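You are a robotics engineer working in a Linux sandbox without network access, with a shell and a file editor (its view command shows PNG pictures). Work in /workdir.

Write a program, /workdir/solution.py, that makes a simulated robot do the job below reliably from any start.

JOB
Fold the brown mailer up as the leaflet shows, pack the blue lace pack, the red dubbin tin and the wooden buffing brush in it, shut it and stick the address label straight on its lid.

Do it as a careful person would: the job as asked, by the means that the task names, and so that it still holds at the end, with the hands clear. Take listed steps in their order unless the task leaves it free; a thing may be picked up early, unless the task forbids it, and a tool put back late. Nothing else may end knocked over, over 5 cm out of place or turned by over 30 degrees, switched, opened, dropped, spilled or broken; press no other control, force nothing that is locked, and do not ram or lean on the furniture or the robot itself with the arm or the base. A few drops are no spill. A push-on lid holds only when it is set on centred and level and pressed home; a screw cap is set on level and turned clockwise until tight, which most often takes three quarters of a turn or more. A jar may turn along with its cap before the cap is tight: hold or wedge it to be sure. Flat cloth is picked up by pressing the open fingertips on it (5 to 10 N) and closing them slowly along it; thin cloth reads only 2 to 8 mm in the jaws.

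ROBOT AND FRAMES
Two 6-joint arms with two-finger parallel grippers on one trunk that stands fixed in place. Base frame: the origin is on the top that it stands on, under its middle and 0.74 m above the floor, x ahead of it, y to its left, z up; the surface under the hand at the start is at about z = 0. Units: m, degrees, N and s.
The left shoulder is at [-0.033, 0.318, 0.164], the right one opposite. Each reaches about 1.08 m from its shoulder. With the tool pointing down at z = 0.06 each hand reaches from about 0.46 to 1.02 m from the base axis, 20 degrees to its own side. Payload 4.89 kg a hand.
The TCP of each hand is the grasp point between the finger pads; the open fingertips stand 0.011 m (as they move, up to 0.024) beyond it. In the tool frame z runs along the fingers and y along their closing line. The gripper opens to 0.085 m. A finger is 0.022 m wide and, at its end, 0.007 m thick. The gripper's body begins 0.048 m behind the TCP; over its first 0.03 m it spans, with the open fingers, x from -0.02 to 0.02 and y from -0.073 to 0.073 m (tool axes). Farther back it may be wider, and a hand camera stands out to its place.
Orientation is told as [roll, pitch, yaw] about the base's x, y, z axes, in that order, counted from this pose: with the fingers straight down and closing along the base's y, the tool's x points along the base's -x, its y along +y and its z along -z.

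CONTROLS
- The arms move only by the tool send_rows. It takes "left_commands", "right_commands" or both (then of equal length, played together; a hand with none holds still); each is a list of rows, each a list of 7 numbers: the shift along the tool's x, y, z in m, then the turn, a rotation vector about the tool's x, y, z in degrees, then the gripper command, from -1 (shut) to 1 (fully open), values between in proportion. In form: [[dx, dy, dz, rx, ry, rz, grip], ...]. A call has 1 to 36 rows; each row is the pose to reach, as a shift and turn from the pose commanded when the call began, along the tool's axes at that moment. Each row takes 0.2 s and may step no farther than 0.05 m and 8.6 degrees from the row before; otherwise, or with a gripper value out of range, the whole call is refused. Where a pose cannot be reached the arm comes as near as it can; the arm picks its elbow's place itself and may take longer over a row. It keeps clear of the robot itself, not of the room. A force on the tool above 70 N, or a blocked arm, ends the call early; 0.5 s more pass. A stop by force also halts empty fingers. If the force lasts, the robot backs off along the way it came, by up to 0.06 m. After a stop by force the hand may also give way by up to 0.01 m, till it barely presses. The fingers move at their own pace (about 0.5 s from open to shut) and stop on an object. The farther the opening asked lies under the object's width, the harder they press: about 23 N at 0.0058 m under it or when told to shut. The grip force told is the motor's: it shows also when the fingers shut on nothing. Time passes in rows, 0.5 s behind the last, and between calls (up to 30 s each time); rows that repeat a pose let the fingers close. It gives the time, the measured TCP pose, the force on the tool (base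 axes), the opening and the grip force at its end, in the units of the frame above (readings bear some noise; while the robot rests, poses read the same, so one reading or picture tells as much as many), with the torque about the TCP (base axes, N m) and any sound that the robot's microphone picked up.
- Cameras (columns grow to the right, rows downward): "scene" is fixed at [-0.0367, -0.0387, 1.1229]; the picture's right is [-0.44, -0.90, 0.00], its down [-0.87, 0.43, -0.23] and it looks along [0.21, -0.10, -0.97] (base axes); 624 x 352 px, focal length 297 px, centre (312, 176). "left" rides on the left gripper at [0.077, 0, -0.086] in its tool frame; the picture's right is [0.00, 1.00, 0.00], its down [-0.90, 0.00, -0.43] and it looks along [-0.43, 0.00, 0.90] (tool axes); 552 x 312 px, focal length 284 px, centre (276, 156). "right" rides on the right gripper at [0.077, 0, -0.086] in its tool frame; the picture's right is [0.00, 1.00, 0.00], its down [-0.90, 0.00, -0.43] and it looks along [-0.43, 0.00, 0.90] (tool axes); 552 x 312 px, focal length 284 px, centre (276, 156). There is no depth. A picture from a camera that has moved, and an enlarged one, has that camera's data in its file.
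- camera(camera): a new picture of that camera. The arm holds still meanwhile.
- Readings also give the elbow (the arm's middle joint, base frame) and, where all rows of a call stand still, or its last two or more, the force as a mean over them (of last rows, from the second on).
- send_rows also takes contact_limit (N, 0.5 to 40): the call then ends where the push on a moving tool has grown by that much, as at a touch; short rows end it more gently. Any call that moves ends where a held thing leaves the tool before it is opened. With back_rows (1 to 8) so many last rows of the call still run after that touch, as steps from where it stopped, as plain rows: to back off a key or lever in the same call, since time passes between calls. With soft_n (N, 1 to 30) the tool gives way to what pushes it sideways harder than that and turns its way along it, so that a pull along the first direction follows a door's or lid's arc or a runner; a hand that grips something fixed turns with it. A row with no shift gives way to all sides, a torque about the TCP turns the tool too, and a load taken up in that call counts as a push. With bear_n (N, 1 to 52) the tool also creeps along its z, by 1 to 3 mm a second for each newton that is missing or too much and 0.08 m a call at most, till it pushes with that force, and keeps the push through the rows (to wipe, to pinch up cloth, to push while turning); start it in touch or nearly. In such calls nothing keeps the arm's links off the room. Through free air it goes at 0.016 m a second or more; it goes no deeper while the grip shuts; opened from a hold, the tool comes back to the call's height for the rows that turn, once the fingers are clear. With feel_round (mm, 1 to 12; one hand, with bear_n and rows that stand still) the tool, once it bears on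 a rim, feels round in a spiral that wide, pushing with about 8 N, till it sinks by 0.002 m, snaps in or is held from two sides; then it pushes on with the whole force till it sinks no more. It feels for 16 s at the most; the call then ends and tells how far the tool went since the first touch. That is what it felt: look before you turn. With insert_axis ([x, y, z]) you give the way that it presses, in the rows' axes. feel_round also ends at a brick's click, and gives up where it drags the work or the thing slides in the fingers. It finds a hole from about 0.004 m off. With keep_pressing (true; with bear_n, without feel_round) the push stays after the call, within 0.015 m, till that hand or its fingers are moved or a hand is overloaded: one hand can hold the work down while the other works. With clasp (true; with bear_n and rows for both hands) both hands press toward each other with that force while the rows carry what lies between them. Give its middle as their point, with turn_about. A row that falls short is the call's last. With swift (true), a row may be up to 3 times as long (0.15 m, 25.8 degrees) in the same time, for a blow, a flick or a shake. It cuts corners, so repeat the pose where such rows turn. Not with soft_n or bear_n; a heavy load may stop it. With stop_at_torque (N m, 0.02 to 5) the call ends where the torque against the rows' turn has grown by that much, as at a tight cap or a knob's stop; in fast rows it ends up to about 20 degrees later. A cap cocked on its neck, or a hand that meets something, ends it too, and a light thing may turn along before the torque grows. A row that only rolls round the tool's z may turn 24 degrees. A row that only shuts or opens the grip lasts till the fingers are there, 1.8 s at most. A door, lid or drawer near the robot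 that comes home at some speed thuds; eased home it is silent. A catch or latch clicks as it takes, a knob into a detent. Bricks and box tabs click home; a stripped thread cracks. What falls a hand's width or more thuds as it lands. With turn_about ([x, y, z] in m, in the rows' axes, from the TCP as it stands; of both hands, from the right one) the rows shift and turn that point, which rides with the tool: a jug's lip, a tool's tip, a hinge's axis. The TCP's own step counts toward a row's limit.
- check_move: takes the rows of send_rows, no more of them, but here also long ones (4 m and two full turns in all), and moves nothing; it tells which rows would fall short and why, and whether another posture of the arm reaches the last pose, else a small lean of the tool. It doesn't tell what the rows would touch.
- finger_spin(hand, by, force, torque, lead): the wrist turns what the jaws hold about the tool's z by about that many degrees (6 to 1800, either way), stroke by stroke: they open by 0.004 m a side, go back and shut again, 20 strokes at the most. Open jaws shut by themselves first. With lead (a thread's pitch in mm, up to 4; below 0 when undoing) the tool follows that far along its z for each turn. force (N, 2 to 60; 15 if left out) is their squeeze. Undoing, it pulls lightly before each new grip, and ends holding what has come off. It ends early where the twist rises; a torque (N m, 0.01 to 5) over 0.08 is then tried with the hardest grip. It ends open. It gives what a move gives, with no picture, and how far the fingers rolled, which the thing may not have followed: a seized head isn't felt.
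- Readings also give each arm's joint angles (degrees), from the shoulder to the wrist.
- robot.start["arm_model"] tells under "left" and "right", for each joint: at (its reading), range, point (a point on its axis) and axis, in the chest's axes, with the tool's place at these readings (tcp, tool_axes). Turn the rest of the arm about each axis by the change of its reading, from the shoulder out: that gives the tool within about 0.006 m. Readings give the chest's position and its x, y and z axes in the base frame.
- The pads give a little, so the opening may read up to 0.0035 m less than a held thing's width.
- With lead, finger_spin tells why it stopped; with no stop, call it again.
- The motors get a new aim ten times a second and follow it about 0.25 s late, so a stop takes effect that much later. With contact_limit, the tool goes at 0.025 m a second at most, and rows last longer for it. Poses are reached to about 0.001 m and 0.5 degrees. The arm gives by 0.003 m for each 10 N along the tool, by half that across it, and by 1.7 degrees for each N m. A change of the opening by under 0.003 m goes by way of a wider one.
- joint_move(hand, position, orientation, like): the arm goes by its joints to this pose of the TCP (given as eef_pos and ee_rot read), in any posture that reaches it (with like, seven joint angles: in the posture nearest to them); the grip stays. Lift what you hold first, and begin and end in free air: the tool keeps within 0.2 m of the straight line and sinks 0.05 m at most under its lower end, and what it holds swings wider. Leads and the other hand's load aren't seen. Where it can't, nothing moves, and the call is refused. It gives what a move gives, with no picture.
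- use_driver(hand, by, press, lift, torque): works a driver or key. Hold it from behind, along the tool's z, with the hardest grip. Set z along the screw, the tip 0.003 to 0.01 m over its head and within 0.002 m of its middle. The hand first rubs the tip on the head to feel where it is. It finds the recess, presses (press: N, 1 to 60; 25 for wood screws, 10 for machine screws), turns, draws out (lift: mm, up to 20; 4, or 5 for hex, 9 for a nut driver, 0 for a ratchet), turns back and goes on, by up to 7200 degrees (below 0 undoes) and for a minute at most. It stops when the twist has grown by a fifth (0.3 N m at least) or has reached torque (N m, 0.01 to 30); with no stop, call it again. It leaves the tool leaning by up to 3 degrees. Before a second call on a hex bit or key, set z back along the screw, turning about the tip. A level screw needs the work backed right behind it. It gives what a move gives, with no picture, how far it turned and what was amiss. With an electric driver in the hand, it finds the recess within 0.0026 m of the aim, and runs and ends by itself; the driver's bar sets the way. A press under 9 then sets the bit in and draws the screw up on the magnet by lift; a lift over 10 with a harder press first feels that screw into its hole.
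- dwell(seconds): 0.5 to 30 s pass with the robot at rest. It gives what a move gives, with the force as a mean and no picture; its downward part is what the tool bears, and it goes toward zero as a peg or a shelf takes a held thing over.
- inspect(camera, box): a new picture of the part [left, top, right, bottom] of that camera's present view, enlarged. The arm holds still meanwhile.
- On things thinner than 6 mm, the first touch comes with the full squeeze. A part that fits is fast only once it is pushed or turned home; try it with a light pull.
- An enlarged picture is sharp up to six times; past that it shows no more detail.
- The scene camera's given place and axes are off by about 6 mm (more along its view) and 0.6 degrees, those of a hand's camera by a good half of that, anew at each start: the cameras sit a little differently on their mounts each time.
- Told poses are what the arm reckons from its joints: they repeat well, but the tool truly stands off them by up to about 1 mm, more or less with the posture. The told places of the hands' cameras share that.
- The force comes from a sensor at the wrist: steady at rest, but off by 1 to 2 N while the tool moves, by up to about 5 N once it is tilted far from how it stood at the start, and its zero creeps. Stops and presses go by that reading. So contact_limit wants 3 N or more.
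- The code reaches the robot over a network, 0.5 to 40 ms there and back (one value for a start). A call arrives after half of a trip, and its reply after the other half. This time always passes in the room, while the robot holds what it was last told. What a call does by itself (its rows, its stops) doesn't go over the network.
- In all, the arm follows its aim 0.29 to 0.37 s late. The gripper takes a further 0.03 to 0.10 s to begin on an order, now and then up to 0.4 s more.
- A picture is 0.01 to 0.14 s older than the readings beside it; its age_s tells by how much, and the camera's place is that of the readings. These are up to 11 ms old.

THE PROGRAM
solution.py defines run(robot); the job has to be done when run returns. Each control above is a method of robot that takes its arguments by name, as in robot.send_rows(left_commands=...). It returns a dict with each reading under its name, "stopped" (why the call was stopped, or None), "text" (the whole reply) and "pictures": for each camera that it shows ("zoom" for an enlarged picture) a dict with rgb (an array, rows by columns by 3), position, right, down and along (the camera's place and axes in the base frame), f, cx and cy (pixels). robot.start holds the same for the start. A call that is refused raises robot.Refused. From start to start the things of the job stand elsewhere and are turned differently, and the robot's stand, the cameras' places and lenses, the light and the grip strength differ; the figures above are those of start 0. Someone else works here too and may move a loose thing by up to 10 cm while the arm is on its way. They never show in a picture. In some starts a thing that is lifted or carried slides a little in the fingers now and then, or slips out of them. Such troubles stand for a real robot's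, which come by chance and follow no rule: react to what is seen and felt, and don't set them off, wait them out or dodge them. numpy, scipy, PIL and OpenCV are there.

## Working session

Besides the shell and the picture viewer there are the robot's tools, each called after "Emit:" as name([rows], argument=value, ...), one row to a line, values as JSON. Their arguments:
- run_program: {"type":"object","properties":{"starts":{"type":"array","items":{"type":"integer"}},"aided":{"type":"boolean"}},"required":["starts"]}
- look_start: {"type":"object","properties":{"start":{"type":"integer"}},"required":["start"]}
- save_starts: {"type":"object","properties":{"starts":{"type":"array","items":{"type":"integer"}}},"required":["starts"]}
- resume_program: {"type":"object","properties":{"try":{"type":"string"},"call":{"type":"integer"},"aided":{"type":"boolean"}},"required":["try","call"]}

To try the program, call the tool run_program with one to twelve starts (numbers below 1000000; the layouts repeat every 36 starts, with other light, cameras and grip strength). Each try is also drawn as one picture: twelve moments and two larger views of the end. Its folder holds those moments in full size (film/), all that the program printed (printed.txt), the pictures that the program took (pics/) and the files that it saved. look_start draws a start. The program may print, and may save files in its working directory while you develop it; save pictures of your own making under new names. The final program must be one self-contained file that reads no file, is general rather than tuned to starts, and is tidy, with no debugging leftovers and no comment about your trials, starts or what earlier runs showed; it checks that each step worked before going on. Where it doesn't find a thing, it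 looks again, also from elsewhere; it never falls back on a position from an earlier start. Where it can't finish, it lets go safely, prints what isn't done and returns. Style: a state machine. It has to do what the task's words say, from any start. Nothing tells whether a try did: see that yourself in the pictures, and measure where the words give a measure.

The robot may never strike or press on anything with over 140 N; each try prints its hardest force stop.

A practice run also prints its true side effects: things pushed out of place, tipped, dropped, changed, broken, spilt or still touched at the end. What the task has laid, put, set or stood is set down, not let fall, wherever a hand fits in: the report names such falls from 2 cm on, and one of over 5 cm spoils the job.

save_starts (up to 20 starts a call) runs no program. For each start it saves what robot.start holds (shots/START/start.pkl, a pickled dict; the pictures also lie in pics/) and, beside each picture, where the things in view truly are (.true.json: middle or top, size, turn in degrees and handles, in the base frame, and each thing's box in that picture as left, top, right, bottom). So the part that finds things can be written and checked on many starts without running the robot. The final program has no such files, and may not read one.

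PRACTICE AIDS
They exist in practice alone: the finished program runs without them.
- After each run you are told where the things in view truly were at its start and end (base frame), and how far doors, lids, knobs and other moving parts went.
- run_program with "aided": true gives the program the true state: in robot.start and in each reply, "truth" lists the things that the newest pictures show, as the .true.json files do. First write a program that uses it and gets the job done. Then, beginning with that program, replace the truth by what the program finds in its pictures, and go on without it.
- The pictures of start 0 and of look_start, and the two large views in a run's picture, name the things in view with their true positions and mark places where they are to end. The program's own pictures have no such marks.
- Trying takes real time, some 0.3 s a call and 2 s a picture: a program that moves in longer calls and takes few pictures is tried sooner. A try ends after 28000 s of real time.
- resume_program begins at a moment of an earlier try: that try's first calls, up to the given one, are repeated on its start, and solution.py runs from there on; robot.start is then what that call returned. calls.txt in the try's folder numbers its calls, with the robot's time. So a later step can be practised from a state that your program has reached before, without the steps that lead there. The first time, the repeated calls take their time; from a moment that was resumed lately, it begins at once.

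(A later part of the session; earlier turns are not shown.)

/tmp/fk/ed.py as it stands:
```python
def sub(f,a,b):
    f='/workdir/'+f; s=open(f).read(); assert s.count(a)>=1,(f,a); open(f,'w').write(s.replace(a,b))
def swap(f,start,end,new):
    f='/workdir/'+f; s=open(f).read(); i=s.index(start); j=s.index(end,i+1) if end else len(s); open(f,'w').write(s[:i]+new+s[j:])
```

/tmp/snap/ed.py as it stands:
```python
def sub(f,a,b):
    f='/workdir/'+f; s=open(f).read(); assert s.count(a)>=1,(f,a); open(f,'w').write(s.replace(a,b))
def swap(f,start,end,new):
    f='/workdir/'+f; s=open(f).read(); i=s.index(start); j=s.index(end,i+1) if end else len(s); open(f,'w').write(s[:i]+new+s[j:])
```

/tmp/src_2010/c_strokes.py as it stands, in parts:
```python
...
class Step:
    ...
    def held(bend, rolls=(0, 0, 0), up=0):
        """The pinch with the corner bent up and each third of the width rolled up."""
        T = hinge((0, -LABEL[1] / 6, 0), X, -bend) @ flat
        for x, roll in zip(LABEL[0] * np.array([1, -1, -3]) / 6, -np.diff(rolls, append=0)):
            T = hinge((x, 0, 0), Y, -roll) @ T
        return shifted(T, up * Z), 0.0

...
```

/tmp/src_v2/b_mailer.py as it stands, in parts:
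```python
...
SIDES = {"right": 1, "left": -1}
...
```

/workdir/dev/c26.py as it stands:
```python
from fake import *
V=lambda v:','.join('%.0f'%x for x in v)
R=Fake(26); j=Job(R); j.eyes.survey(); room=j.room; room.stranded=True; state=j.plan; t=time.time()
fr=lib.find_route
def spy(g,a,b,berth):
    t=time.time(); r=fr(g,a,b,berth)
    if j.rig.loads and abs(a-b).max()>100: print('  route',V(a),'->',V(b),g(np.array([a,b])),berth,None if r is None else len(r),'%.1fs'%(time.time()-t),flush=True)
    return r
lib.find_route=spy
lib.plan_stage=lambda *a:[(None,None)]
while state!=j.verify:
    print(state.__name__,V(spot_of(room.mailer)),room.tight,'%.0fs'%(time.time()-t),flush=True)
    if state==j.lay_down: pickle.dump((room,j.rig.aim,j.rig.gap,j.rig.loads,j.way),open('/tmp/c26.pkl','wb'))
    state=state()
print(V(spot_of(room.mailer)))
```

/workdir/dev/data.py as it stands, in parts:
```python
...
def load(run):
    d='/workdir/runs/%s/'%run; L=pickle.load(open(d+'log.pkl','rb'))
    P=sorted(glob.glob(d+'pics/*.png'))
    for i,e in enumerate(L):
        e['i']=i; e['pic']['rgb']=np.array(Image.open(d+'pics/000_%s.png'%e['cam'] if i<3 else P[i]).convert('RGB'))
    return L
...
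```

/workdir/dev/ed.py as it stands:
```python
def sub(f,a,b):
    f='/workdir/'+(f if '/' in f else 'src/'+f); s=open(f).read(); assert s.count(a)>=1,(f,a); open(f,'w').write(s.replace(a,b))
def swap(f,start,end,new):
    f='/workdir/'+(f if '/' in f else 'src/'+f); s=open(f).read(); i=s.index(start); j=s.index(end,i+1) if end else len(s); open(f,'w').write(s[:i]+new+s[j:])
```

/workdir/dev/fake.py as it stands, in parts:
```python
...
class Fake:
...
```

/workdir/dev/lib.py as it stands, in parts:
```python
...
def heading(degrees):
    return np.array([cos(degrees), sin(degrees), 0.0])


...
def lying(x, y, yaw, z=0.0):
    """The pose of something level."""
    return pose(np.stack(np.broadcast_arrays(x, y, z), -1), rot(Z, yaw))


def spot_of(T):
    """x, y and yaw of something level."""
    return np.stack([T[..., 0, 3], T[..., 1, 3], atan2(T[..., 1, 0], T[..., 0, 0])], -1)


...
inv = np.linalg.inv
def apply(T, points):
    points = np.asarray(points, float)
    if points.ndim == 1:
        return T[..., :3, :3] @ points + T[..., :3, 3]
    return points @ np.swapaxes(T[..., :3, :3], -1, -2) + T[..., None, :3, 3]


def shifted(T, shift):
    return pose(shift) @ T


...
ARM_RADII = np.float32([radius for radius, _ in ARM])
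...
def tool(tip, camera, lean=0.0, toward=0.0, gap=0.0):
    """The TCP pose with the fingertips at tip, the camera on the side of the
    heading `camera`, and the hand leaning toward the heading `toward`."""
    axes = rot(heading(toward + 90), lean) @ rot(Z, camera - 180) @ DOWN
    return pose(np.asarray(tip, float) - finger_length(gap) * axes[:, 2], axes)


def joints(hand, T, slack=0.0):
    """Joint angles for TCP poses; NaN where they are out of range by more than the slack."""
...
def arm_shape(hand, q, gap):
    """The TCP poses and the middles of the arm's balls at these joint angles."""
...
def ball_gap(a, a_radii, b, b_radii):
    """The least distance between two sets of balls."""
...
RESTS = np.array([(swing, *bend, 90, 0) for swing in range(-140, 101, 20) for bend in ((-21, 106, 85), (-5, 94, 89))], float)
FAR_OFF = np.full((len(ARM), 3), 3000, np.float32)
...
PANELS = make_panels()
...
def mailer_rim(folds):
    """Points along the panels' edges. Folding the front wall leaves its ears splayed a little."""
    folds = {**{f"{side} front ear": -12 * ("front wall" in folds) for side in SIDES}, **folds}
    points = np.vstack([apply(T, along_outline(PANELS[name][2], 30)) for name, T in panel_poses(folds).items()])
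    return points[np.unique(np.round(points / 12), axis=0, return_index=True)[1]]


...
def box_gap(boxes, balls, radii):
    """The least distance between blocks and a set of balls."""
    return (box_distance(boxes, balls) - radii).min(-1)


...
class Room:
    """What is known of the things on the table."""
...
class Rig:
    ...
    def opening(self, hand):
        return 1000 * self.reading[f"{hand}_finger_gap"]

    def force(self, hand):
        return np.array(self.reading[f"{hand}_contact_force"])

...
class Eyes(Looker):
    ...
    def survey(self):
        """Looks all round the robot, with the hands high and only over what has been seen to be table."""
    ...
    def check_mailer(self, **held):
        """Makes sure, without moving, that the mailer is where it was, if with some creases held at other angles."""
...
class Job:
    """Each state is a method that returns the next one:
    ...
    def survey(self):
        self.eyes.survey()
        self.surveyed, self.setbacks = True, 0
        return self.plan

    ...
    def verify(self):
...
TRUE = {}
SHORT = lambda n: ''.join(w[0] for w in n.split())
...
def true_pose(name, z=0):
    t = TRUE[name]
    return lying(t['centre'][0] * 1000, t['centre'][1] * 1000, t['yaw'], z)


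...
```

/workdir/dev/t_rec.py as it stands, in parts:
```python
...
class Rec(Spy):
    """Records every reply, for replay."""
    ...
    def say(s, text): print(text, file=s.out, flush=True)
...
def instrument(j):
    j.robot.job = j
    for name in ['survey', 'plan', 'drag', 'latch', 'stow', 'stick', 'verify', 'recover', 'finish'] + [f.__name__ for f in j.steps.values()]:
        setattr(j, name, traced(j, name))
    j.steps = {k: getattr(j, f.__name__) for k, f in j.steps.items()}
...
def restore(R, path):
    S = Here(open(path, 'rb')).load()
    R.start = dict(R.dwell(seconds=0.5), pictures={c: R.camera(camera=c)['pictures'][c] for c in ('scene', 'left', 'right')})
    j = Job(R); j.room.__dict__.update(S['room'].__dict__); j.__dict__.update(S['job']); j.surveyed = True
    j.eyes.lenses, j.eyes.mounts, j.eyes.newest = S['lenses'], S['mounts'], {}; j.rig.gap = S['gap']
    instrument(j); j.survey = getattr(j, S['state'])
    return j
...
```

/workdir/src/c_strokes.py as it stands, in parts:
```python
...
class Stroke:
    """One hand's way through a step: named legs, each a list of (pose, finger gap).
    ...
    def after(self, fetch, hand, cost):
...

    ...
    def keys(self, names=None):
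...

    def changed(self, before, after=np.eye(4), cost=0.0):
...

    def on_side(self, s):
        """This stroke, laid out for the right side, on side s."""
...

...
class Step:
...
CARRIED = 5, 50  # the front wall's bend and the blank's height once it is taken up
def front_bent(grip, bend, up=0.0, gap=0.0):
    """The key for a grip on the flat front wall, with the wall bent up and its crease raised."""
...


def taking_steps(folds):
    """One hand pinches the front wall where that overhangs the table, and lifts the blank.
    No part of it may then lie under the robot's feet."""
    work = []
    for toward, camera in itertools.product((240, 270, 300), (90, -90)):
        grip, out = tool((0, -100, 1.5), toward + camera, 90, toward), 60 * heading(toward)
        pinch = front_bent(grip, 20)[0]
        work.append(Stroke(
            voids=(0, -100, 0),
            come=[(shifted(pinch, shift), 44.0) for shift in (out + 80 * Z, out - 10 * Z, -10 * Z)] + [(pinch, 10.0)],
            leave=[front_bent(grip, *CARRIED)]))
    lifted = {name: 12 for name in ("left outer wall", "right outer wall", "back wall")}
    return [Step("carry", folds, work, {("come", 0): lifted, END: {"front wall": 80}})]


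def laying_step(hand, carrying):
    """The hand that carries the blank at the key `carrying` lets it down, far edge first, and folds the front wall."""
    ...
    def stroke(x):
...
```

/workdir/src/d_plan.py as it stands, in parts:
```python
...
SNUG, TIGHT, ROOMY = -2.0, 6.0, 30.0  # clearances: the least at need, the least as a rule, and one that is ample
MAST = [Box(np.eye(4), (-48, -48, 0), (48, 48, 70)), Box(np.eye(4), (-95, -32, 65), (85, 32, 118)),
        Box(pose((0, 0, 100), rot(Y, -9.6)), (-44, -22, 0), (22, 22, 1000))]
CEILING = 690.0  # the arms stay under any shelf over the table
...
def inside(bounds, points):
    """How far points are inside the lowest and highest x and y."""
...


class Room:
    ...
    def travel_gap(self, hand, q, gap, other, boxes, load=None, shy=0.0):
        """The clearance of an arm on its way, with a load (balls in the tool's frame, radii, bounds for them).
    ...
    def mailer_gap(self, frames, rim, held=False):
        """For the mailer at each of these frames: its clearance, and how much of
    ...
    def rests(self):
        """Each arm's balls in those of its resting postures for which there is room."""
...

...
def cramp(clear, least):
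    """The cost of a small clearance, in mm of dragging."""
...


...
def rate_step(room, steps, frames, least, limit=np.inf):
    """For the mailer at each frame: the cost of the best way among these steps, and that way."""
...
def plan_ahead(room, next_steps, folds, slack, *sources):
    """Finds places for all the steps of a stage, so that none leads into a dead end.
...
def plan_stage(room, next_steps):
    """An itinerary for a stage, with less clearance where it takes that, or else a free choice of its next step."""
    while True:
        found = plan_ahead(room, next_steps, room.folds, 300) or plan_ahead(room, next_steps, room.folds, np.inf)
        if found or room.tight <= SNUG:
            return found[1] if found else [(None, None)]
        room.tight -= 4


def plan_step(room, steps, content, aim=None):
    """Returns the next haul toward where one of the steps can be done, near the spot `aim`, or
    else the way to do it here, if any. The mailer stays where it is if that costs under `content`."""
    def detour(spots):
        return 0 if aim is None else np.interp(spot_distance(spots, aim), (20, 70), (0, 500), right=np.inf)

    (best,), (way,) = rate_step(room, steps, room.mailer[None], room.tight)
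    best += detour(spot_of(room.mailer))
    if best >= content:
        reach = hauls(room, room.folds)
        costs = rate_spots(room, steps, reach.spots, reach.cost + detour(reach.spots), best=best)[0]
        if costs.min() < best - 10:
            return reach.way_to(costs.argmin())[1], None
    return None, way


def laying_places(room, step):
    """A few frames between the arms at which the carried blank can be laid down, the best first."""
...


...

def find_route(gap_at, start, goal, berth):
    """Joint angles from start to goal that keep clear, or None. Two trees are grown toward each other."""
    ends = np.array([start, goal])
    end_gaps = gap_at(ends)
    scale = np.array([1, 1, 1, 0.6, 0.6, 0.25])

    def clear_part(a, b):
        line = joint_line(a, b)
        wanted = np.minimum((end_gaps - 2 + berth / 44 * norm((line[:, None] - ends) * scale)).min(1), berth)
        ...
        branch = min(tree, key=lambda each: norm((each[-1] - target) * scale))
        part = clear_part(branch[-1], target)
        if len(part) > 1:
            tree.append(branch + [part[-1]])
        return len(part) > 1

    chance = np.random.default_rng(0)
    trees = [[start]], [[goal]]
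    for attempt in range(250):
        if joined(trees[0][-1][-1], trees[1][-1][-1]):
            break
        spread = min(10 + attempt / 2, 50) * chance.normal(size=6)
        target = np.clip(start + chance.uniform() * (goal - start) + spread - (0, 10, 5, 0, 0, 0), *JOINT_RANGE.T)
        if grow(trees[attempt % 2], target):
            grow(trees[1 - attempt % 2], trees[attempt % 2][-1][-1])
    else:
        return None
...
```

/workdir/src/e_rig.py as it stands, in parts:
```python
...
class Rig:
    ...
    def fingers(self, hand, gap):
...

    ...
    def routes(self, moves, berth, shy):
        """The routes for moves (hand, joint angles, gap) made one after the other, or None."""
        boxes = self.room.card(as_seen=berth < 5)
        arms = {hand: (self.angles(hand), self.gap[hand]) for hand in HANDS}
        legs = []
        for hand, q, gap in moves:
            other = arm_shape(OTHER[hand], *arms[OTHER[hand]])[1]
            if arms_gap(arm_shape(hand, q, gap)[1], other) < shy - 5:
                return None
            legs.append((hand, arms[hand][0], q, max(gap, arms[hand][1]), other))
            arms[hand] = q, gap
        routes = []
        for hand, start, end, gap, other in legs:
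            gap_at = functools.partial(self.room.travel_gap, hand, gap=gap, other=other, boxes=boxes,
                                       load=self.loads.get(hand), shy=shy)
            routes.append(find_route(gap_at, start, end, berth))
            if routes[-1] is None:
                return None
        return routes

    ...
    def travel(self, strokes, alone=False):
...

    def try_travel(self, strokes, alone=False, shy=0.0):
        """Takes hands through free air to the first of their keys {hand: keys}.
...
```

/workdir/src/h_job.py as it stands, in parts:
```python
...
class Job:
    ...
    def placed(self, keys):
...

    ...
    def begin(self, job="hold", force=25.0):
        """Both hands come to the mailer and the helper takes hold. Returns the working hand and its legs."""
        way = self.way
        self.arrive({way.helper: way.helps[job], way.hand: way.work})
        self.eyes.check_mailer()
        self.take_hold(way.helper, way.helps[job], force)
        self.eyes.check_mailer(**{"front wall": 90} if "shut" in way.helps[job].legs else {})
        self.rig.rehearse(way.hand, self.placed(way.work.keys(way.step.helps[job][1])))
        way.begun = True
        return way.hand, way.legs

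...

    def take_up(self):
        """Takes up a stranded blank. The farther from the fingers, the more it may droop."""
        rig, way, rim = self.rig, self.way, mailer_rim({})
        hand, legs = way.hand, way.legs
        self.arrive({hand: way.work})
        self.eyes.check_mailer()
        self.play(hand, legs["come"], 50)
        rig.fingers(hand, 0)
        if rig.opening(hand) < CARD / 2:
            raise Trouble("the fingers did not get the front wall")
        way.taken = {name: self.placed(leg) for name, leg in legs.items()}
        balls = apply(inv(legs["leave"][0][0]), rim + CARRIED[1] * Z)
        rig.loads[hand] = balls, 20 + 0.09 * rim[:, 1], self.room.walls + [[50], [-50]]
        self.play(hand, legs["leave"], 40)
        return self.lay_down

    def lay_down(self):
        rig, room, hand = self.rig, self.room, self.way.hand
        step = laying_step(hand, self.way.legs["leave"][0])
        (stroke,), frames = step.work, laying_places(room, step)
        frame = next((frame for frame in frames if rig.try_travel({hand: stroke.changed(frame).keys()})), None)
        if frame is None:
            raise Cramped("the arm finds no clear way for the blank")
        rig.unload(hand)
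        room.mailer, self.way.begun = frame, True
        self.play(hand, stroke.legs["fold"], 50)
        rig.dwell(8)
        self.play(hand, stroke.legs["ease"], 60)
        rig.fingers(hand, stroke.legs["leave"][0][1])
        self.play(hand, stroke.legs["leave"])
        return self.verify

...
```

```bash
cd /workdir/dev; cat ed.py; cat > c28.py <<'E'
from fake import *
V=lambda v:','.join('%.0f'%x for x in v)
room,aim,gap,loads,way=pickle.load(open('/tmp/c26.pkl','rb'))
hand=way.hand
spots = np.array(list(itertools.product(np.arange(160, room.table[1, 0], 40), range(-400, 401, 40), range(0, 360, 15))))
F=lying(*spots.T)
c2=cramp(room.mailer_gap(F, mailer_rim({}) + 20 * Z)[0] - 35, 0); ok=np.isfinite(c2); spots,F,c2=spots[ok],F[ok],c2[ok]
for toward,camera in itertools.product((240,255,270,285,300),(90,-90)):
    grip=tool((0, -100, 1.5), toward + camera, 90, toward)
    step=laying_step(hand,front_bent(grip,*CARRIED)); s=step.work[0]
    c=rate_step(room,[step],F,15)[0]+c2
    print(toward,camera,np.isfinite(c).sum(),[(V(spots[k]),int(c[k]),V(joints(hand,F[k]@s.keys()[0][0]))) for k in np.argsort(c)[:20:5] if np.isfinite(c[k])])
E
OMP_NUM_THREADS=1 python c28.py
```

```text
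def sub(f,a,b):
    f='/workdir/'+(f if '/' in f else 'src/'+f); s=open(f).read(); assert s.count(a)>=1,(f,a); open(f,'w').write(s.replace(a,b))
def swap(f,start,end,new):
    f='/workdir/'+(f if '/' in f else 'src/'+f); s=open(f).read(); i=s.index(start); j=s.index(end,i+1) if end else len(s); open(f,'w').write(s[:i]+new+s[j:])
240 90 0 []
240 -90 0 []
255 90 0 []
255 -90 0 []
270 90 0 []
270 -90 3 [('360,40,15', 380, '-4,22,123,54,161,-90')]
285 90 0 []
285 -90 9 [('400,40,0', 0, '-4,23,120,53,161,-90'), ('360,40,15', 380, '-0,28,111,49,150,-90')]
300 90 0 []
300 -90 20 [('400,160,15', 0, '16,44,82,36,151,-90'), ('400,80,0', 103, '4,31,106,47,154,-90'), ('360,40,345', 226, '-5,17,131,57,160,-90'), ('440,-80,330', 439, '-26,14,135,59,154,-90')]
```

View /workdir/shots/26/pics/000_scene.png

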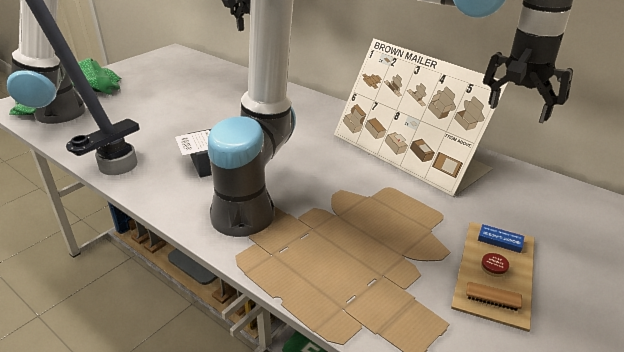

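```bash
cd /workdir/dev; python - <<'E'
from ed import *
swap('c_strokes.py','    work = []\n    for toward, camera in itertools.product((240, 270, 300)','    lifted = {name','''    work = []
    for (hand, s), toward in itertools.product(SIDES.items(), (285, 300)):
        grip, out = tool((0, -100, 1.5), toward - 90, 90, toward), 60 * heading(toward)
        pinch = front_bent(grip, 20)[0]
        work.append(Stroke(
            voids=(0, -100, 0),
            come=[(shifted(pinch, shift), 44.0) for shift in (out + 80 * Z, out - 10 * Z, -10 * Z)] + [(pinch, 10.0)],
            leave=[front_bent(grip, *CARRIED)]).on_side(s).after(None, hand, 0))
''')
E
./build.sh; OMP_NUM_THREADS=1 timeout 100 python c26.py; sed -n 1,121p ../src/b_mailer.py
```

```text
plan 53,-673,-96 6.0 0s
drag 53,-673,-96 6.0 4s
plan -7,-667,-96 6.0 4s
drag -7,-667,-96 6.0 8s
plan -8,-641,-76 6.0 8s
drag -8,-641,-76 6.0 12s
plan -57,-700,-80 6.0 12s
take_up -57,-700,-80 6.0 12s
lay_down -57,-700,-80 6.0 12s
  route -151,47,88,50,94,-88 -> -4,23,120,53,161,-90 [-3.2 35. ] 22 None 1.5s
  route -140,-5,94,89,90,-88 -> -4,23,120,53,161,-90 [-142.9   35. ] 22 70 0.1s
400,40,0


# --------------------------------------------------------------------------
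# The mailer
# --------------------------------------------------------------------------

CARD = 3.0
SIDES = {"right": 1, "left": -1}
SIDE_PANELS = ("front ear", "back ear", "outer wall", "wall top", "inner wall")
GOODS = {"lace pack": (42, 90, 17), "dubbin tin": (53, 53, 18), "buffing brush": (34, 100, 19)}
PACKED_AT = {"lace pack": (-59, 6), "dubbin tin": (56, -14), "buffing brush": (-3, 6)}
LABEL, LABEL_AT = (100, 92), (15, 2, 79)


def both_halves(points):
    return points + [(-x, y) for x, y in points[::-1]]


def make_panels():
    """name: (parent, nearest point of its crease, outline) on the flat blank."""
    panels = {
        "floor": (None, None, both_halves([(103.3, -58.9), (103.3, 58.9)])),
        "front wall": ("floor", (0, -58.9), both_halves([(100, -135.5), (100, -58.9)])),
        "back wall": ("floor", (0, 58.9), both_halves([(100, 58.9), (100, 136.1)])),
        "lid": ("back wall", (0, 136.1), both_halves([(93, 136.1), (93, 250.5)])),
        "tuck flap": ("lid", (0, 250.5), both_halves([(88, 250.5), (88, 298), (85, 309.5), (76.5, 318), (65, 321)])),
    }
    ear = [(100, 61), (151, 61), (154, 65), (154, 117), (130, 131), (100, 133)]
    right = {
        "front ear": ("front wall", 100, [(x, -y) for x, y in ear[::-1]]),
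        "back ear": ("back wall", 100, ear),
        "outer wall": ("floor", 103.3, [(103.3, -60), (180.3, -60), (180.3, 60), (103.3, 60)]),
        "wall top": ("outer wall", 180.3, [(180.3, -56.5), (187, -56.5), (187, 56.5), (180.3, 56.5)]),
        "inner wall": ("wall top", 187, [(187, -56.2), (260, -53), (260, 53), (187, 56.2)]),
        "lid wing": ("lid", 92.3, [(92.3, 138), (104, 139), (118, 144), (130, 152), (145, 167), (160, 187),
                                   (160.5, 220), (92.3, 243)]),
    }
    for side, s in SIDES.items():
        for name, (parent, crease, outline) in right.items():
            parent = parent if parent not in right else f"{side} {parent}"
            panels[f"{side} {name}"] = (parent, (s * crease, 0), [(s * x, y) for x, y in outline[::s]])
    return {name: (parent, crease, np.array([(x, y, CARD / 2) for x, y in outline]))
            for name, (parent, crease, outline) in panels.items()}


PANELS = make_panels()


def panel_poses(folds):
    """Where the folds (name: degrees) take each panel of the flat blank."""
    poses = {}
    for name, (parent, crease, _) in PANELS.items():
        poses[name] = poses.get(parent, np.eye(4))
        if folds.get(name):
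            axis = np.sign([crease[1], -crease[0], 0])
            poses[name] = poses[name] @ hinge((*crease, CARD / 2), axis, folds[name])
    return poses


def along_outline(corners, spacing):
    """Points round a polygon, its corners among them."""
    ends = np.roll(corners, -1, 0)
    return np.vstack([np.linspace(a, b, int(norm(b - a) // spacing) + 1, endpoint=False)
                      for a, b in zip(corners, ends)])


def mailer_rim(folds):
    """Points along the panels' edges. Folding the front wall leaves its ears splayed a little."""
    folds = {**{f"{side} front ear": -12 * ("front wall" in folds) for side in SIDES}, **folds}
    points = np.vstack([apply(T, along_outline(PANELS[name][2], 30)) for name, T in panel_poses(folds).items()])
    return points[np.unique(np.round(points / 12), axis=0, return_index=True)[1]]


class Box:
    """A block between two corners of its own frame."""

    def __init__(self, frame, low, high):
        low, high = np.array(low, float), np.array(high, float)
        self.frame, self.half = frame @ pose((low + high) / 2), np.float32((high - low) / 2)
        self.inward = np.float32(inv(self.frame))

    def moved(self, frame):
        return Box(frame @ self.frame, -self.half, self.half)

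    def corners(self):
        return apply(self.frame, np.array(list(itertools.product((-1, 1), repeat=3))) * self.half)


def mailer_boxes(frame, shapes, sways=(-5, 3, 11)):
    """Blocks for the panels under each of these folds, with the sway of an open lid."""
    boxes = {}
    for folds in shapes:
        for sway in sways if "back wall" in folds and "lid" not in folds else (0,):
            for name, T in panel_poses({**folds, "back wall": folds.get("back wall", 0) + sway}).items():
                outline = PANELS[name][2]
                boxes[name, T.tobytes()] = Box(frame @ T, outline.min(0) - 1.5 * Z, outline.max(0) + 1.5 * Z)
    return list(boxes.values())


def standing_boxes(shapes):
    return [box for box in mailer_boxes(np.eye(4), shapes) if box.corners()[:, 2].max() > 30]


def box_distance(boxes, points):
    """How far each point is from the nearest block."""
    columns = np.ascontiguousarray(points.reshape(-1, 3).T, np.float32)
    least = np.full(columns.shape[1], np.inf, np.float32)
    for box in boxes:
        local = box.inward[:3, :3] @ columns
        local += box.inward[:3, 3:]
        np.abs(local, out=local)
        local -= box.half[:, None]
        np.maximum(local, 0, out=local)
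        local *= local
        np.minimum(least, local.sum(0), out=least)
    return np.sqrt(least).reshape(points.shape[:-1])


def box_gap(boxes, balls, radii):
    """The least distance between blocks and a set of balls."""
    return (box_distance(boxes, balls) - radii).min(-1)
```

```bash
cd /workdir/dev; cat > c29.py <<'E'
from fake import *
import inspect
V=lambda v:','.join('%.0f'%x for x in v)
room,aim,gap,loads,way=pickle.load(open('/tmp/c26.pkl','rb'))
hand=way.hand; load=loads[hand]
step=laying_step(hand,way.legs['leave'][0]); s=step.work[0]
frames=laying_places(room,step); print([V(spot_of(f)) for f in frames], {k:V(b.frame[:3,3]) for k,b in room.blocks.items()})
other=arm_shape('left',np.array([-100,-21,106,85,90,0.]),85)[1]
start=joints(hand,aim[hand])
def parts(q):
    T,balls=arm_shape(hand,q,0); held,radii=np.float32(apply(T,load[0])),load[1]
    return V([room.travel_gap(hand,q,0,other,[]),box_gap(MAST,held,radii),box_gap(list(room.blocks.values()),held,radii),ball_gap(held,radii,other,ARM_RADII),ball_gap(held,radii,balls[:19],ARM_RADII[:19]),(held[:,2]-radii).min(),CEILING-(held[:,2]+radii).max(),inside(load[2],held).min()])
print(V(start),parts(start))
B=inv(way.legs['leave'][0][0])
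g=functools.partial(room.travel_gap,hand,gap=0,other=other,boxes=[],load=load)
for f in frames[:2]:
  goal=joints(hand,f@s.keys()[0][0]); print(V(goal),parts(goal))
  for n in (250,1500):
    exec(inspect.getsource(lib.find_route).replace('250',str(n)).replace('def find_route','def fr'),lib.__dict__)
    for berth in (22,11,5):
        t=time.time(); r=lib.fr(g,start,goal,berth); print(n,berth,None if r is None else len(r),'%.1f'%(time.time()-t),flush=True)
        if r is not None:
            for q in r[::8]:
                F=arm_shape(hand,q,0)[0]@B; print('   ',V(q),'|',V(F[:3,3]),V(np.degrees(np.arcsin(F[2,:2]))),'|',parts(q))
            break
    if r is not None: break
E
OMP_NUM_THREADS=1 timeout 120 python c29.py
```

```text
['400,40,0', '360,40,0', '440,-40,-15'] {'leaflet': '600,-585,56', 'board': '261,-954,14', 'feeder': '174,-192,38', 'label': '138,-174,72', 'lace pack': '348,-928,18', 'dubbin tin': '260,-949,18', 'buffing brush': '175,-979,18'}
-151,47,88,50,94,-88 -1,362,42,771,-3,3,590,285
-4,23,120,53,161,-90 43,42,87,35,187,126,466,35
250 22 None 1.2
250 11 None 1.0
250 5 None 1.0
1500 22 125 5.1
    -151,47,88,50,94,-88 | -57,-700,-0 0,-0 | -1,362,42,771,-3,3,590,285
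    -141,45,85,48,97,-91 | -13,-746,19 4,-2 | 27,406,31,814,12,4,576,245
    -141,43,77,43,102,-86 | -43,-799,52 2,-8 | 78,459,8,863,11,9,557,189
    -129,36,72,35,109,-98 | 63,-863,154 17,-7 | 104,526,88,896,29,89,391,153
    -114,27,68,27,112,-109 | 211,-849,260 30,-8 | 92,553,48,868,59,142,234,185
    -98,21,68,22,116,-112 | 343,-775,321 35,-8 | 68,538,40,772,36,181,155,96
    -83,14,76,26,120,-114 | 445,-661,327 40,-9 | 58,480,24,670,38,165,134,43
    -71,2,85,29,124,-115 | 493,-522,350 46,-11 | 27,416,98,560,28,164,94,25
    -65,-4,95,52,124,-113 | 516,-522,277 52,-24 | 45,446,33,642,121,45,148,28
    -60,-12,99,44,128,-108 | 511,-415,310 50,-20 | 39,370,122,522,46,98,120,29
    -54,-16,102,42,133,-104 | 514,-344,328 49,-16 | 37,311,111,453,31,124,106,22
    -39,-16,106,49,142,-104 | 533,-230,331 56,-12 | 38,286,100,353,104,105,90,45
    -24,-16,110,57,151,-105 | 521,-106,345 64,-7 | 37,260,108,230,184,102,68,99
    -13,-5,117,64,156,-103 | 489,-19,261 54,-1 | 39,183,83,127,214,56,165,93
    -10,9,122,59,156,-99 | 433,5,157 27,4 | 40,69,52,67,173,62,340,53
    -10,22,124,54,154,-91 | 375,8,92 -2,6 | 40,24,57,45,137,115,464,58
-5,19,127,56,160,-90 42,13,74,7,163,126,466,75
250 22 None 1.1
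250 11 None 1.1
250 5 None 1.0
1500 22 103 5.2
    -151,47,88,50,94,-88 | -57,-700,-0 0,-0 | -1,362,42,771,-3,3,590,285
    -140,45,82,46,96,-95 | -25,-757,29 8,-3 | 41,418,48,828,15,2,552,242
    -127,40,70,37,103,-98 | 47,-852,118 16,-9 | 104,521,85,904,21,47,429,171
    -111,38,66,34,103,-105 | 168,-853,159 24,-10 | 104,523,54,874,27,62,355,220
    -95,36,61,31,104,-113 | 288,-814,202 32,-11 | 104,497,50,802,34,72,283,191
    -79,33,57,27,104,-120 | 393,-738,246 39,-12 | 90,437,78,712,41,83,214,120
    -63,31,53,24,104,-128 | 469,-630,290 47,-14 | 59,366,136,582,50,97,149,93
    -48,25,60,33,109,-122 | 539,-507,281 46,-21 | 42,326,112,515,103,76,157,41
    -32,18,68,39,114,-115 | 555,-350,286 45,-25 | 35,261,97,391,139,70,153,39
    -17,10,76,43,120,-109 | 509,-189,297 45,-25 | 28,177,58,228,151,82,143,96
    -8,9,89,46,134,-101 | 469,-61,272 42,-13 | 41,135,35,105,132,100,181,80
    -4,11,105,50,152,-91 | 451,28,219 25,-0 | 43,85,88,38,163,131,290,24
    -5,14,118,57,161,-89 | 443,38,147 14,3 | 42,75,101,64,198,113,401,12
```

```bash
cd /workdir/dev; python - <<'E'
from ed import *
sub('d_plan.py','def find_route(gap_at, start, goal, berth):','def find_route(gap_at, start, goal, berth, attempts):')
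sub('d_plan.py','for attempt in range(250):','for attempt in range(attempts):')
sub('e_rig.py','''            routes.append(find_route(gap_at, start, end, berth))''','''            bulky = self.room.stranded and hand in self.loads
            routes.append(find_route(gap_at, start, end, berth, 1500 if bulky else 250))''')
swap('h_job.py','    def take_up(self):','        self.eyes.check_mailer()','''    def take_up(self):
        """Takes up a stranded blank, with the other arm swung aside. It droops the more, the farther from the fingers."""
        rig, way, rim = self.rig, self.way, mailer_rim({})
        hand, legs = way.hand, way.legs
        _, aside, gap = min(rig.rests(way.helper, FAR_OFF[None]), key=lambda rest: abs(rest[1][0] + 80))
        rig.travel({way.helper: [(arm_shape(way.helper, aside, gap)[0], gap)], hand: self.placed(way.work.keys())})
''')
sub('h_job.py','''        frame = next((frame for frame in frames if rig.try_travel({hand: stroke.changed(frame).keys()})), None)
''','''        frame = next((each for each in frames if rig.try_travel({hand: stroke.changed(each).keys()}, alone=True)), None)
''')
sub('h_job.py','room.mailer, self.way.begun = frame, True','room.mailer, room.stranded, self.way.begun = frame, False, True')
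sub('dev/t_rec.py',"'stow', 'stick',","'stow', 'stick', 'lay_down',")
E
grep -n "find_route" ../src/*.py
sed -i 's/def spy(g,a,b,berth)/def spy(g,a,b,berth,n)/; s/r=fr(g,a,b,berth)/r=fr(g,a,b,berth,n)/' c26.py
./build.sh; OMP_NUM_THREADS=1 timeout 100 python c26.py & OMP_NUM_THREADS=1 timeout 200 python fake.py 26; wait; cat t_part.py
```

```text
../src/d_plan.py:523:def find_route(gap_at, start, goal, berth, attempts):
../src/e_rig.py:155:            routes.append(find_route(gap_at, start, end, berth, 1500 if bulky else 250))
plan 53,-673,-96 6.0 0s
drag 53,-673,-96 6.0 4s
plan -7,-667,-96 6.0 4s
drag -7,-667,-96 6.0 8s
plan -8,-641,-76 6.0 8s
drag -8,-641,-76 6.0 12s
plan -57,-700,-80 6.0 12s
take_up -57,-700,-80 6.0 12s
lay_down -57,-700,-80 6.0 12s
  route -151,47,88,50,94,-88 -> -4,23,120,53,161,-90 [-3.2 -4.7] 22 109 5.8s
400,40,0
def run(robot):
    import types
    m = sys.modules[Room.__module__] = types.ModuleType(Room.__module__); m.__dict__.update(globals())
    R = Rec(robot); j = Job(R); instrument(j); rig = j.rig
    def show(t): print(t, R.calls, 'gap %.0f' % arms_gap(rig.balls('left'), rig.balls('right')), V(rig.angles('left')), V(rig.angles('right')))
    if 0:
        j.survey(); show('surveyed'); return
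    S = Here(open('/workdir/runs/092_start220/s504.pkl', 'rb')).load()
    j.room.__dict__.update(S['room'].__dict__); j.__dict__.update(S['job'])
    rig.travel({h: [(S['aim'][h], S['gap'][h])] for h in HANDS}); show('there')
    steps = closing_steps(j.room, j.room.folds)
    _, way = plan_step(j.room, steps, 400, spot_of(j.room.mailer))
    j.arrive({way.hand: way.work}); show('arrived')
    for ql, qr in (([4, 1, 131, 133, 90, -134], [59, 27, 90, 117, 90, -163]), ([6, 19, 95, 75, 80, 78], [50, 40, 53, 89, 101, 70]), ([68, 20, 90, 119, 96, 137], [71, -25, 109, 71, 98, -150])):
        try:
            j.room.mailer = None
            rig.travel({h: [(arm_shape(h, np.array(q, float), OPEN)[0], OPEN)] for h, q in zip(HANDS, (ql, qr))}); show('there')
        except Trouble as e: print(e); show('not there')
        try:
            rig.travel({h: [(arm_shape(h, RESTS[10], OPEN)[0], OPEN)] for h in HANDS}); show('rest')
        except Trouble as e: print(e); show('not at rest')
```

```bash
cd /workdir/dev; sed -i 's/abs(rest\[1\]\[0\] + 80)/abs(rest[1][0] + 120)/' ../src/h_job.py; ./build.sh; OMP_NUM_THREADS=1 timeout 60 python c26.py | tail -3; cp lib.py /tmp/lib.py
cat > c30.py <<'E'
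from fake import *
V=lambda v:','.join('%.0f'%x for x in v)
R=Fake(26); j=Job(R); j.eyes.survey(); room=j.room; state=j.plan; t=time.time()
while state!=j.finish:
    print(state.__name__,V(spot_of(room.mailer)),room.tight,room.stranded,len(j.itinerary),'%.0fs'%(time.time()-t),flush=True)
    state=state()
E
OMP_NUM_THREADS=1 nohup timeout 600 python c30.py > /tmp/c30.txt 2>&1 &
sleep 3
cat > t_carry.py <<'E'
def run(robot):
    import types
    m = sys.modules[Room.__module__] = types.ModuleType(Room.__module__); m.__dict__.update(globals())
    R = Rec(robot)
    globals()['plan_stage'] = lambda *a: [(None, None)]
    if robot.start['clock'] > 5: j = restore(R, CARRY_FROM)
    else: j = Job(R); instrument(j)
    j.room.stranded = True
    send, n = j.rig.send, [0]
    def spy(rows, **o):
        r = send(rows, **o)
        if j.way:
            R.camera(camera='scene')
            R.say('   #%d F %s gap %.1f %s %s' % (R.calls, V(j.rig.force('right')), j.rig.opening('right'), V(true_pose('brown mailer')[:3, 3]) + ' t%s' % TRUE['brown mailer'].get('tilt'), ' '.join('%s=%.0f' % (SHORT(k), TRUE[k]['now']) for k in PANELS if abs(TRUE.get(k, {}).get('now') or 0) > 1.5)))
        return r
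    j.rig.send = spy
    def last():
        try: verify()
        except Trouble as e: print(e)
    verify, j.verify, j.recover = j.verify, last, lambda: None
    j.run()
E
./build.sh dev/t_rec.py dev/t_carry.py
```

```text
lay_down -57,-700,-80 6.0 15s
  route -151,47,88,50,94,-88 -> -4,23,120,53,161,-90 [-3.2 -4.7] 22 109 6.6s
400,40,0
```

Emit:
run_program(starts=[26], aided=true)

```text
start 26: the program ran to its end; ended at 197 s after 86 calls; force stops 0; side effects: none; picture: runs/102_start26/film.png
truly, at the start (base frame, m): brown mailer middle [0.053, -0.673, 0.002], turned -96.0 degrees; blue lace pack middle [0.348, -0.928, 0.018], turned 103.0 degrees; brown mailer inside top [0.057, -0.674, 0.003], turned -96.0 degrees; red dubbin tin middle [0.26, -0.949, 0.018], turned 99.0 degrees; wooden buffing brush middle [0.175, -0.979, 0.019], turned 110.0 degrees; address label middle [0.138, -0.174, 0.075], turned -117.0 degrees; goods board middle [0.261, -0.954, 0.005], turned 107.0 degrees; brown mailer right lid wing middle [0.232, -0.815, 0.002], turned to 0.0 degrees (shut 90.0, open 0.0); brown mailer tuck flap middle [0.337, -0.705, 0.002], turned to -0.0 degrees (shut 90.0, open 0.0); brown mailer lid middle [0.246, -0.695, 0.002], turned to -0.0 degrees (shut 90.0, open 0.0); brown mailer right back ear middle [0.135, -0.81, 0.002], turned to 0.0 degrees (shut 90.0, open 0.0); label feeder middle [0.171, -0.191, 0.038], turned -117.0 degrees; brown mailer back wall middle [0.15, -0.684, 0.002], turned to -0.0 degrees (shut 90.0, open 0.0); mailer leaflet middle [0.567, -0.58, 0.133], turned -98.0 degrees; brown mailer right wall top middle [0.033, -0.856, 0.002], turned to 0.0 degrees (shut 90.0, open 0.0)
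truly, at the end (base frame, m): brown mailer middle [0.398, 0.04, 0.002], turned 0.0 degrees; blue lace pack middle [0.348, -0.928, 0.018], turned 103.0 degrees; brown mailer inside top [0.398, 0.044, 0.003], turned 0.0 degrees; red dubbin tin middle [0.26, -0.949, 0.018], turned 99.0 degrees; wooden buffing brush middle [0.175, -0.979, 0.019], turned 110.0 degrees; brown mailer front wall middle [0.398, -0.025, 0.039], turned to 80.1 degrees (shut 90.0, open 0.0); brown mailer right front ear middle [0.524, -0.025, 0.038], turned to -1.3 degrees (shut 90.0, open 0.0); brown mailer left front ear middle [0.272, -0.026, 0.038], turned to -1.3 degrees (shut 90.0, open 0.0); brown mailer right outer wall middle [0.54, 0.041, 0.002], turned to 0.1 degrees (shut 90.0, open 0.0); brown mailer left outer wall middle [0.256, 0.04, 0.002], turned to 0.0 degrees (shut 90.0, open 0.0); brown mailer back wall middle [0.398, 0.138, 0.002], turned to 0.0 degrees (shut 90.0, open 0.0); brown mailer right back ear middle [0.524, 0.137, 0.002], turned to 0.1 degrees (shut 90.0, open 0.0); brown mailer left wall top middle [0.214, 0.04, 0.002], turned to -0.0 degrees (shut 90.0, open 0.0); brown mailer left back ear middle [0.271, 0.136, 0.002], turned to 0.1 degrees (shut 90.0, open 0.0); brown mailer right inner wall middle [0.623, 0.041, 0.002], turned to 0.2 degrees (shut 90.0, open 0.0); brown mailer left inner wall middle [0.173, 0.04, 0.002], turned to -0.0 degrees (shut 90.0, open 0.0)
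truly, parts that move: brown mailer right lid wing turns from 90 (shut) to 0 (open) degrees: 0 at the start, 0 to 0.2 on the way, 0.2 at the end; brown mailer tuck flap turns from 90 (shut) to 0 (open) degrees: -0 at the start, -0.1 to -0 on the way, -0 at the end; brown mailer lid turns from 90 (shut) to 0 (open) degrees: -0 at the start, -0 to -0 on the way, -0 at the end; brown mailer right back ear turns from 90 (shut) to 0 (open) degrees: 0 at the start, 0 to 0.1 on the way, 0.1 at the end; brown mailer back wall turns from 90 (shut) to 0 (open) degrees: -0 at the start, -1 to 2.1 on the way, 0 at the end; brown mailer right wall top turns from 90 (shut) to 0 (open) degrees: 0 at the start, -0.3 to 0 on the way, -0.2 at the end; brown mailer left lid wing turns from 90 (shut) to 0 (open) degrees: 0 at the start, 0 to 0 on the way, 0 at the end; brown mailer right inner wall turns from 90 (shut) to 0 (open) degrees: 0 at the start, 0 to 0.3 on the way, 0.2 at the end
```

```bash
cd /workdir; cut -c1-220 runs/102_start26/trace.txt | tail -40; cat runs/102_start26/printed.txt; cat /tmp/c30.txt
```

```text
#0 t0 survey table -95,-1300,715,670 walls -1000,-1325,740,695 ['20,560', '260,540'] l(2,6,-0) b(2,1,-0) f(2,2,-0) lp(1,0,-2) dt(1,1,-1) bb(-1,0,0) @54,-673,-96 p15 c14
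#32 t80 plan @54,-673,-96 p0 c5
#32 t80 drag r@ to -5,-667,-96 p1 c0
#38 t95 plan @-5,-667,-96 p1 c5
#39 t95 drag r@ to -7,-641,-76 p1 c0
#46 t112 plan @-11,-642,-76 p2 c5
#48 t112 drag r_ to -60,-701,-81 p1 c0
#57 t136 plan @-48,-697,-82 p2 c0
   #61 F 0,-0,0 gap 0.0 -48,-695,0 t0 
   #64 F 4,1,-2 gap 44.4 -48,-695,0 t0 
   #67 F 3,1,-3 gap 9.7 -42,-694,0 t4 fw=4 bw=2
   #69 F 5,1,-0 gap 3.2 -44,-694,0 t1 fw=17
   #71 F 4,1,-4 gap 2.8 -45,-694,0 t7 
#59 t136 take_up r ERR(2,-3,-1) p6 c0
   #74 F 3,-0,-5 gap 2.8 397,43,0 t1 low=-2
   #76 F -1,-2,3 gap 3.2 398,39,0 t1 fw=136
   #79 F -0,-0,0 gap 2.8 398,40,0 t0 fw=81
   #81 F 0,-0,-1 gap 49.6 398,40,0 t0 fw=80
   #83 F -0,-0,-1 gap 49.6 398,40,0 t0 fw=80
#71 t157 lay_down r p5 c9
#83 t197 verify fw=80 p3 c0
plan 53,-673,-96 6.0 False 0 0s
plan 53,-673,-96 6.0 True 0 59s
drag 53,-673,-96 2.0 True 7 214s
plan -7,-667,-96 2.0 True 7 215s
drag -7,-667,-96 2.0 True 7 220s
plan -8,-641,-76 2.0 True 7 220s
drag -8,-641,-76 2.0 True 7 226s
plan -57,-700,-80 2.0 True 7 226s
take_up -57,-700,-80 2.0 True 7 226s
lay_down -57,-700,-80 2.0 True 7 226s
verify 400,40,0 2.0 False 7 233s
plan 400,40,0 2.0 False 6 233s
drag 400,40,0 2.0 False 6 237s
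plan 360,120,-60 2.0 False 6 237s
lift_lid 360,120,-60 2.0 False 6 237s
verify 360,120,-60 2.0 False 6 238s
plan 360,120,-60 2.0 False 5 238s
back_wall 360,120,-60 2.0 False 5 238s
verify 360,120,-60 2.0 False 5 238s
plan 360,120,-60 2.0 False 4 238s
drag 360,120,-60 2.0 False 4 242s
plan 340,140,-60 2.0 False 4 242s
ears 340,140,-60 2.0 False 4 242s
verify 340,140,-60 2.0 False 4 242s
plan 340,140,-60 2.0 False 3 242s
side 340,140,-60 2.0 False 3 242s
latch 340,140,-60 2.0 False 3 242s
verify 340,140,-60 2.0 False 3 242s
plan 340,140,-60 2.0 False 2 242s
drag 340,140,-60 2.0 False 2 246s
plan 380,140,-108 2.0 False 2 246s
ears 380,140,-108 2.0 False 2 246s
verify 380,140,-108 2.0 False 2 247s
plan 380,140,-108 2.0 False 1 247s
side 380,140,-108 2.0 False 1 247s
latch 380,140,-108 2.0 False 1 247s
verify 380,140,-108 2.0 False 1 247s
plan 380,140,-108 6.0 False 0 247s
drag 380,140,-108 6.0 False 3 263s
plan 380,140,-72 6.0 False 3 263s
pick 380,140,-72 6.0 False 3 263s
stow 380,140,-72 6.0 False 3 264s
verify 380,140,-72 6.0 False 3 264s
plan 380,140,-72 6.0 False 2 264s
pick 380,140,-72 6.0 False 2 264s
stow 380,140,-72 6.0 False 2 264s
verify 380,140,-72 6.0 False 2 265s
plan 380,140,-72 6.0 False 1 265s
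pick 380,140,-72 6.0 False 1 265s
stow 380,140,-72 6.0 False 1 265s
verify 380,140,-72 6.0 False 1 265s
plan 380,140,-72 6.0 False 0 265s
```

View /workdir/runs/102_start26/film.png

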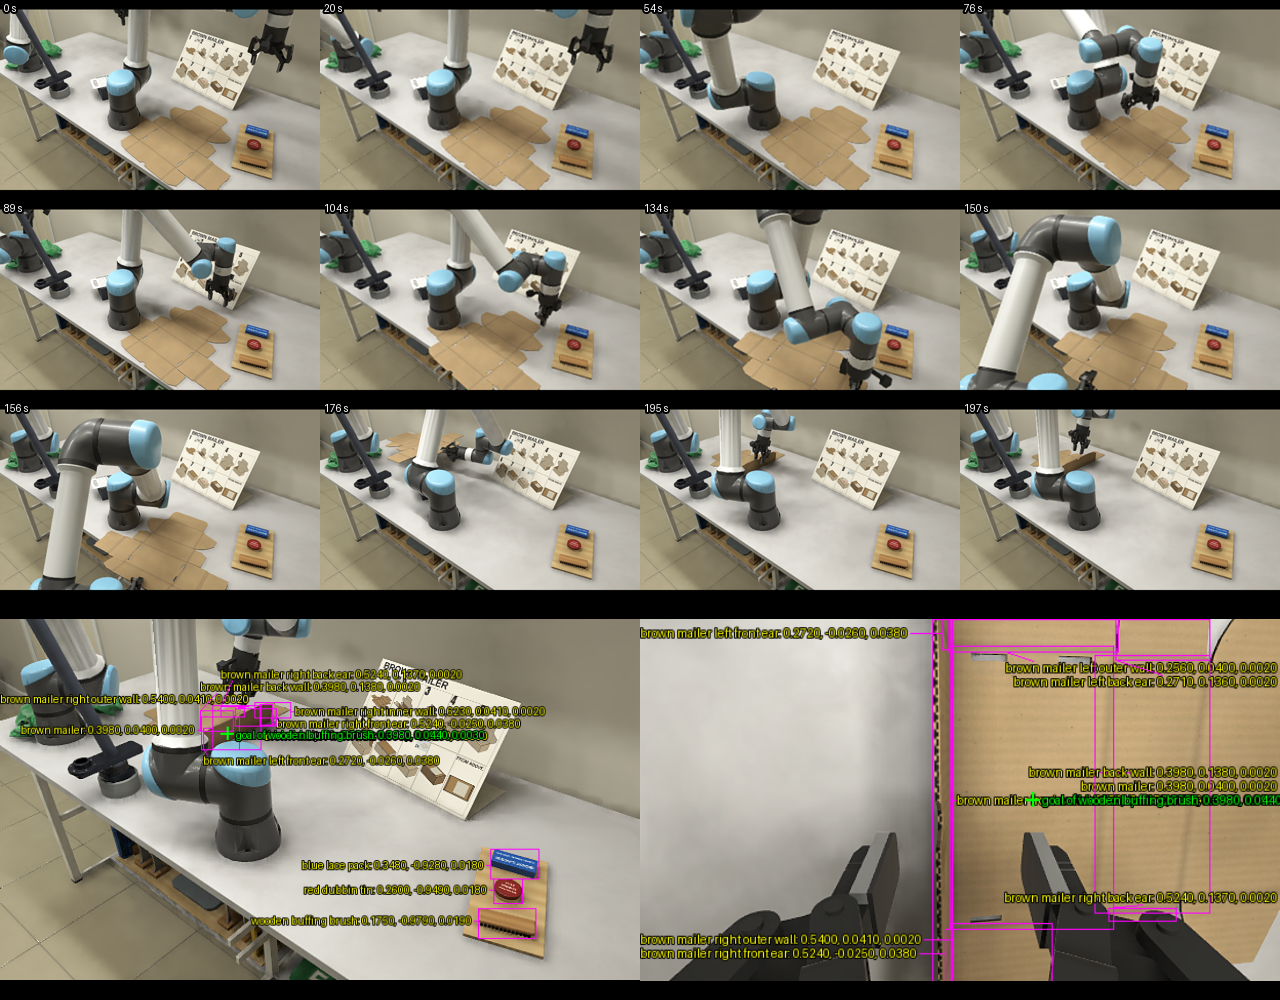

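```bash
cd /workdir/dev; pkill -f c30.py; tail -4 /tmp/c30.txt; python - <<'E'
from ed import *
swap('d_plan.py','    while True:\n        found = plan_ahead','def plan_step','''    found = None
    while not room.stranded:
        found = plan_ahead(room, next_steps, room.folds, 300) or plan_ahead(room, next_steps, room.folds, np.inf)
        if found or room.tight <= SNUG:
            break
        room.tight -= 4
    return found[1] if found else [(None, None)]


''')
E
./build.sh
cat > c31.py <<'E'
from fake import *
V=lambda v:','.join('%.0f'%x for x in v)
room,aim,gap,loads,way=pickle.load(open('/tmp/c26.pkl','rb'))
hand=way.hand; load=loads[hand]
step=laying_step(hand,way.legs['leave'][0]); s=step.work[0]
ql=joints('left',aim['left']); print(V(ql)); 
print([(V(q[:2]),int(c)) for q,c in zip(RESTS,room.travel_gap('left',RESTS,85,FAR_OFF,[])) if c>0])
q=joints(hand,lying(400,40,0)@s.keys()[0][0])
for ql in [ql]+list(RESTS[8:16]):
    other=arm_shape('left',ql,85)[1]
    T,balls=arm_shape(hand,q,0); held,radii=np.float32(apply(T,load[0])),load[1]
    print(V(ql),'|',V([room.travel_gap(hand,q,0,other,[]),box_gap(MAST,held,radii),box_gap(list(room.blocks.values()),held,radii),ball_gap(held,radii,other,ARM_RADII),np.argmin([ball_gap(held,radii,other[k:k+1],ARM_RADII[k:k+1]) for k in range(len(other))])]))
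E
OMP_NUM_THREADS=1 python c31.py
```

```text
plan 380,140,-72 6.0 False 4 310s
wing 380,140,-72 6.0 False 4 310s
verify 380,140,-72 6.0 False 4 310s
plan 380,140,-72 6.0 False 3 310s
-60,-21,106,85,90,38
[('-60,-21', 33), ('-40,-21', 33), ('-40,-5', 33), ('-20,-21', 33), ('-20,-5', 33), ('0,-21', 33), ('0,-5', 33), ('20,-21', 33), ('20,-5', 33), ('40,-21', 33), ('40,-5', 33), ('60,-21', 33), ('60,-5', 33), ('80,-21', 5), ('80,-5', 9), ('100,-21', 33)]
-60,-21,106,85,90,38 | 43,42,87,-5,4
-60,-21,106,85,90,0 | 43,42,87,-5,4
-60,-5,94,89,90,0 | 43,42,87,-5,4
-40,-21,106,85,90,0 | 43,42,87,-9,4
-40,-5,94,89,90,0 | 43,42,87,-9,4
-20,-21,106,85,90,0 | 43,42,87,28,4
-20,-5,94,89,90,0 | 43,42,87,28,4
0,-21,106,85,90,0 | 43,42,87,80,4
0,-5,94,89,90,0 | 43,42,87,80,4
```

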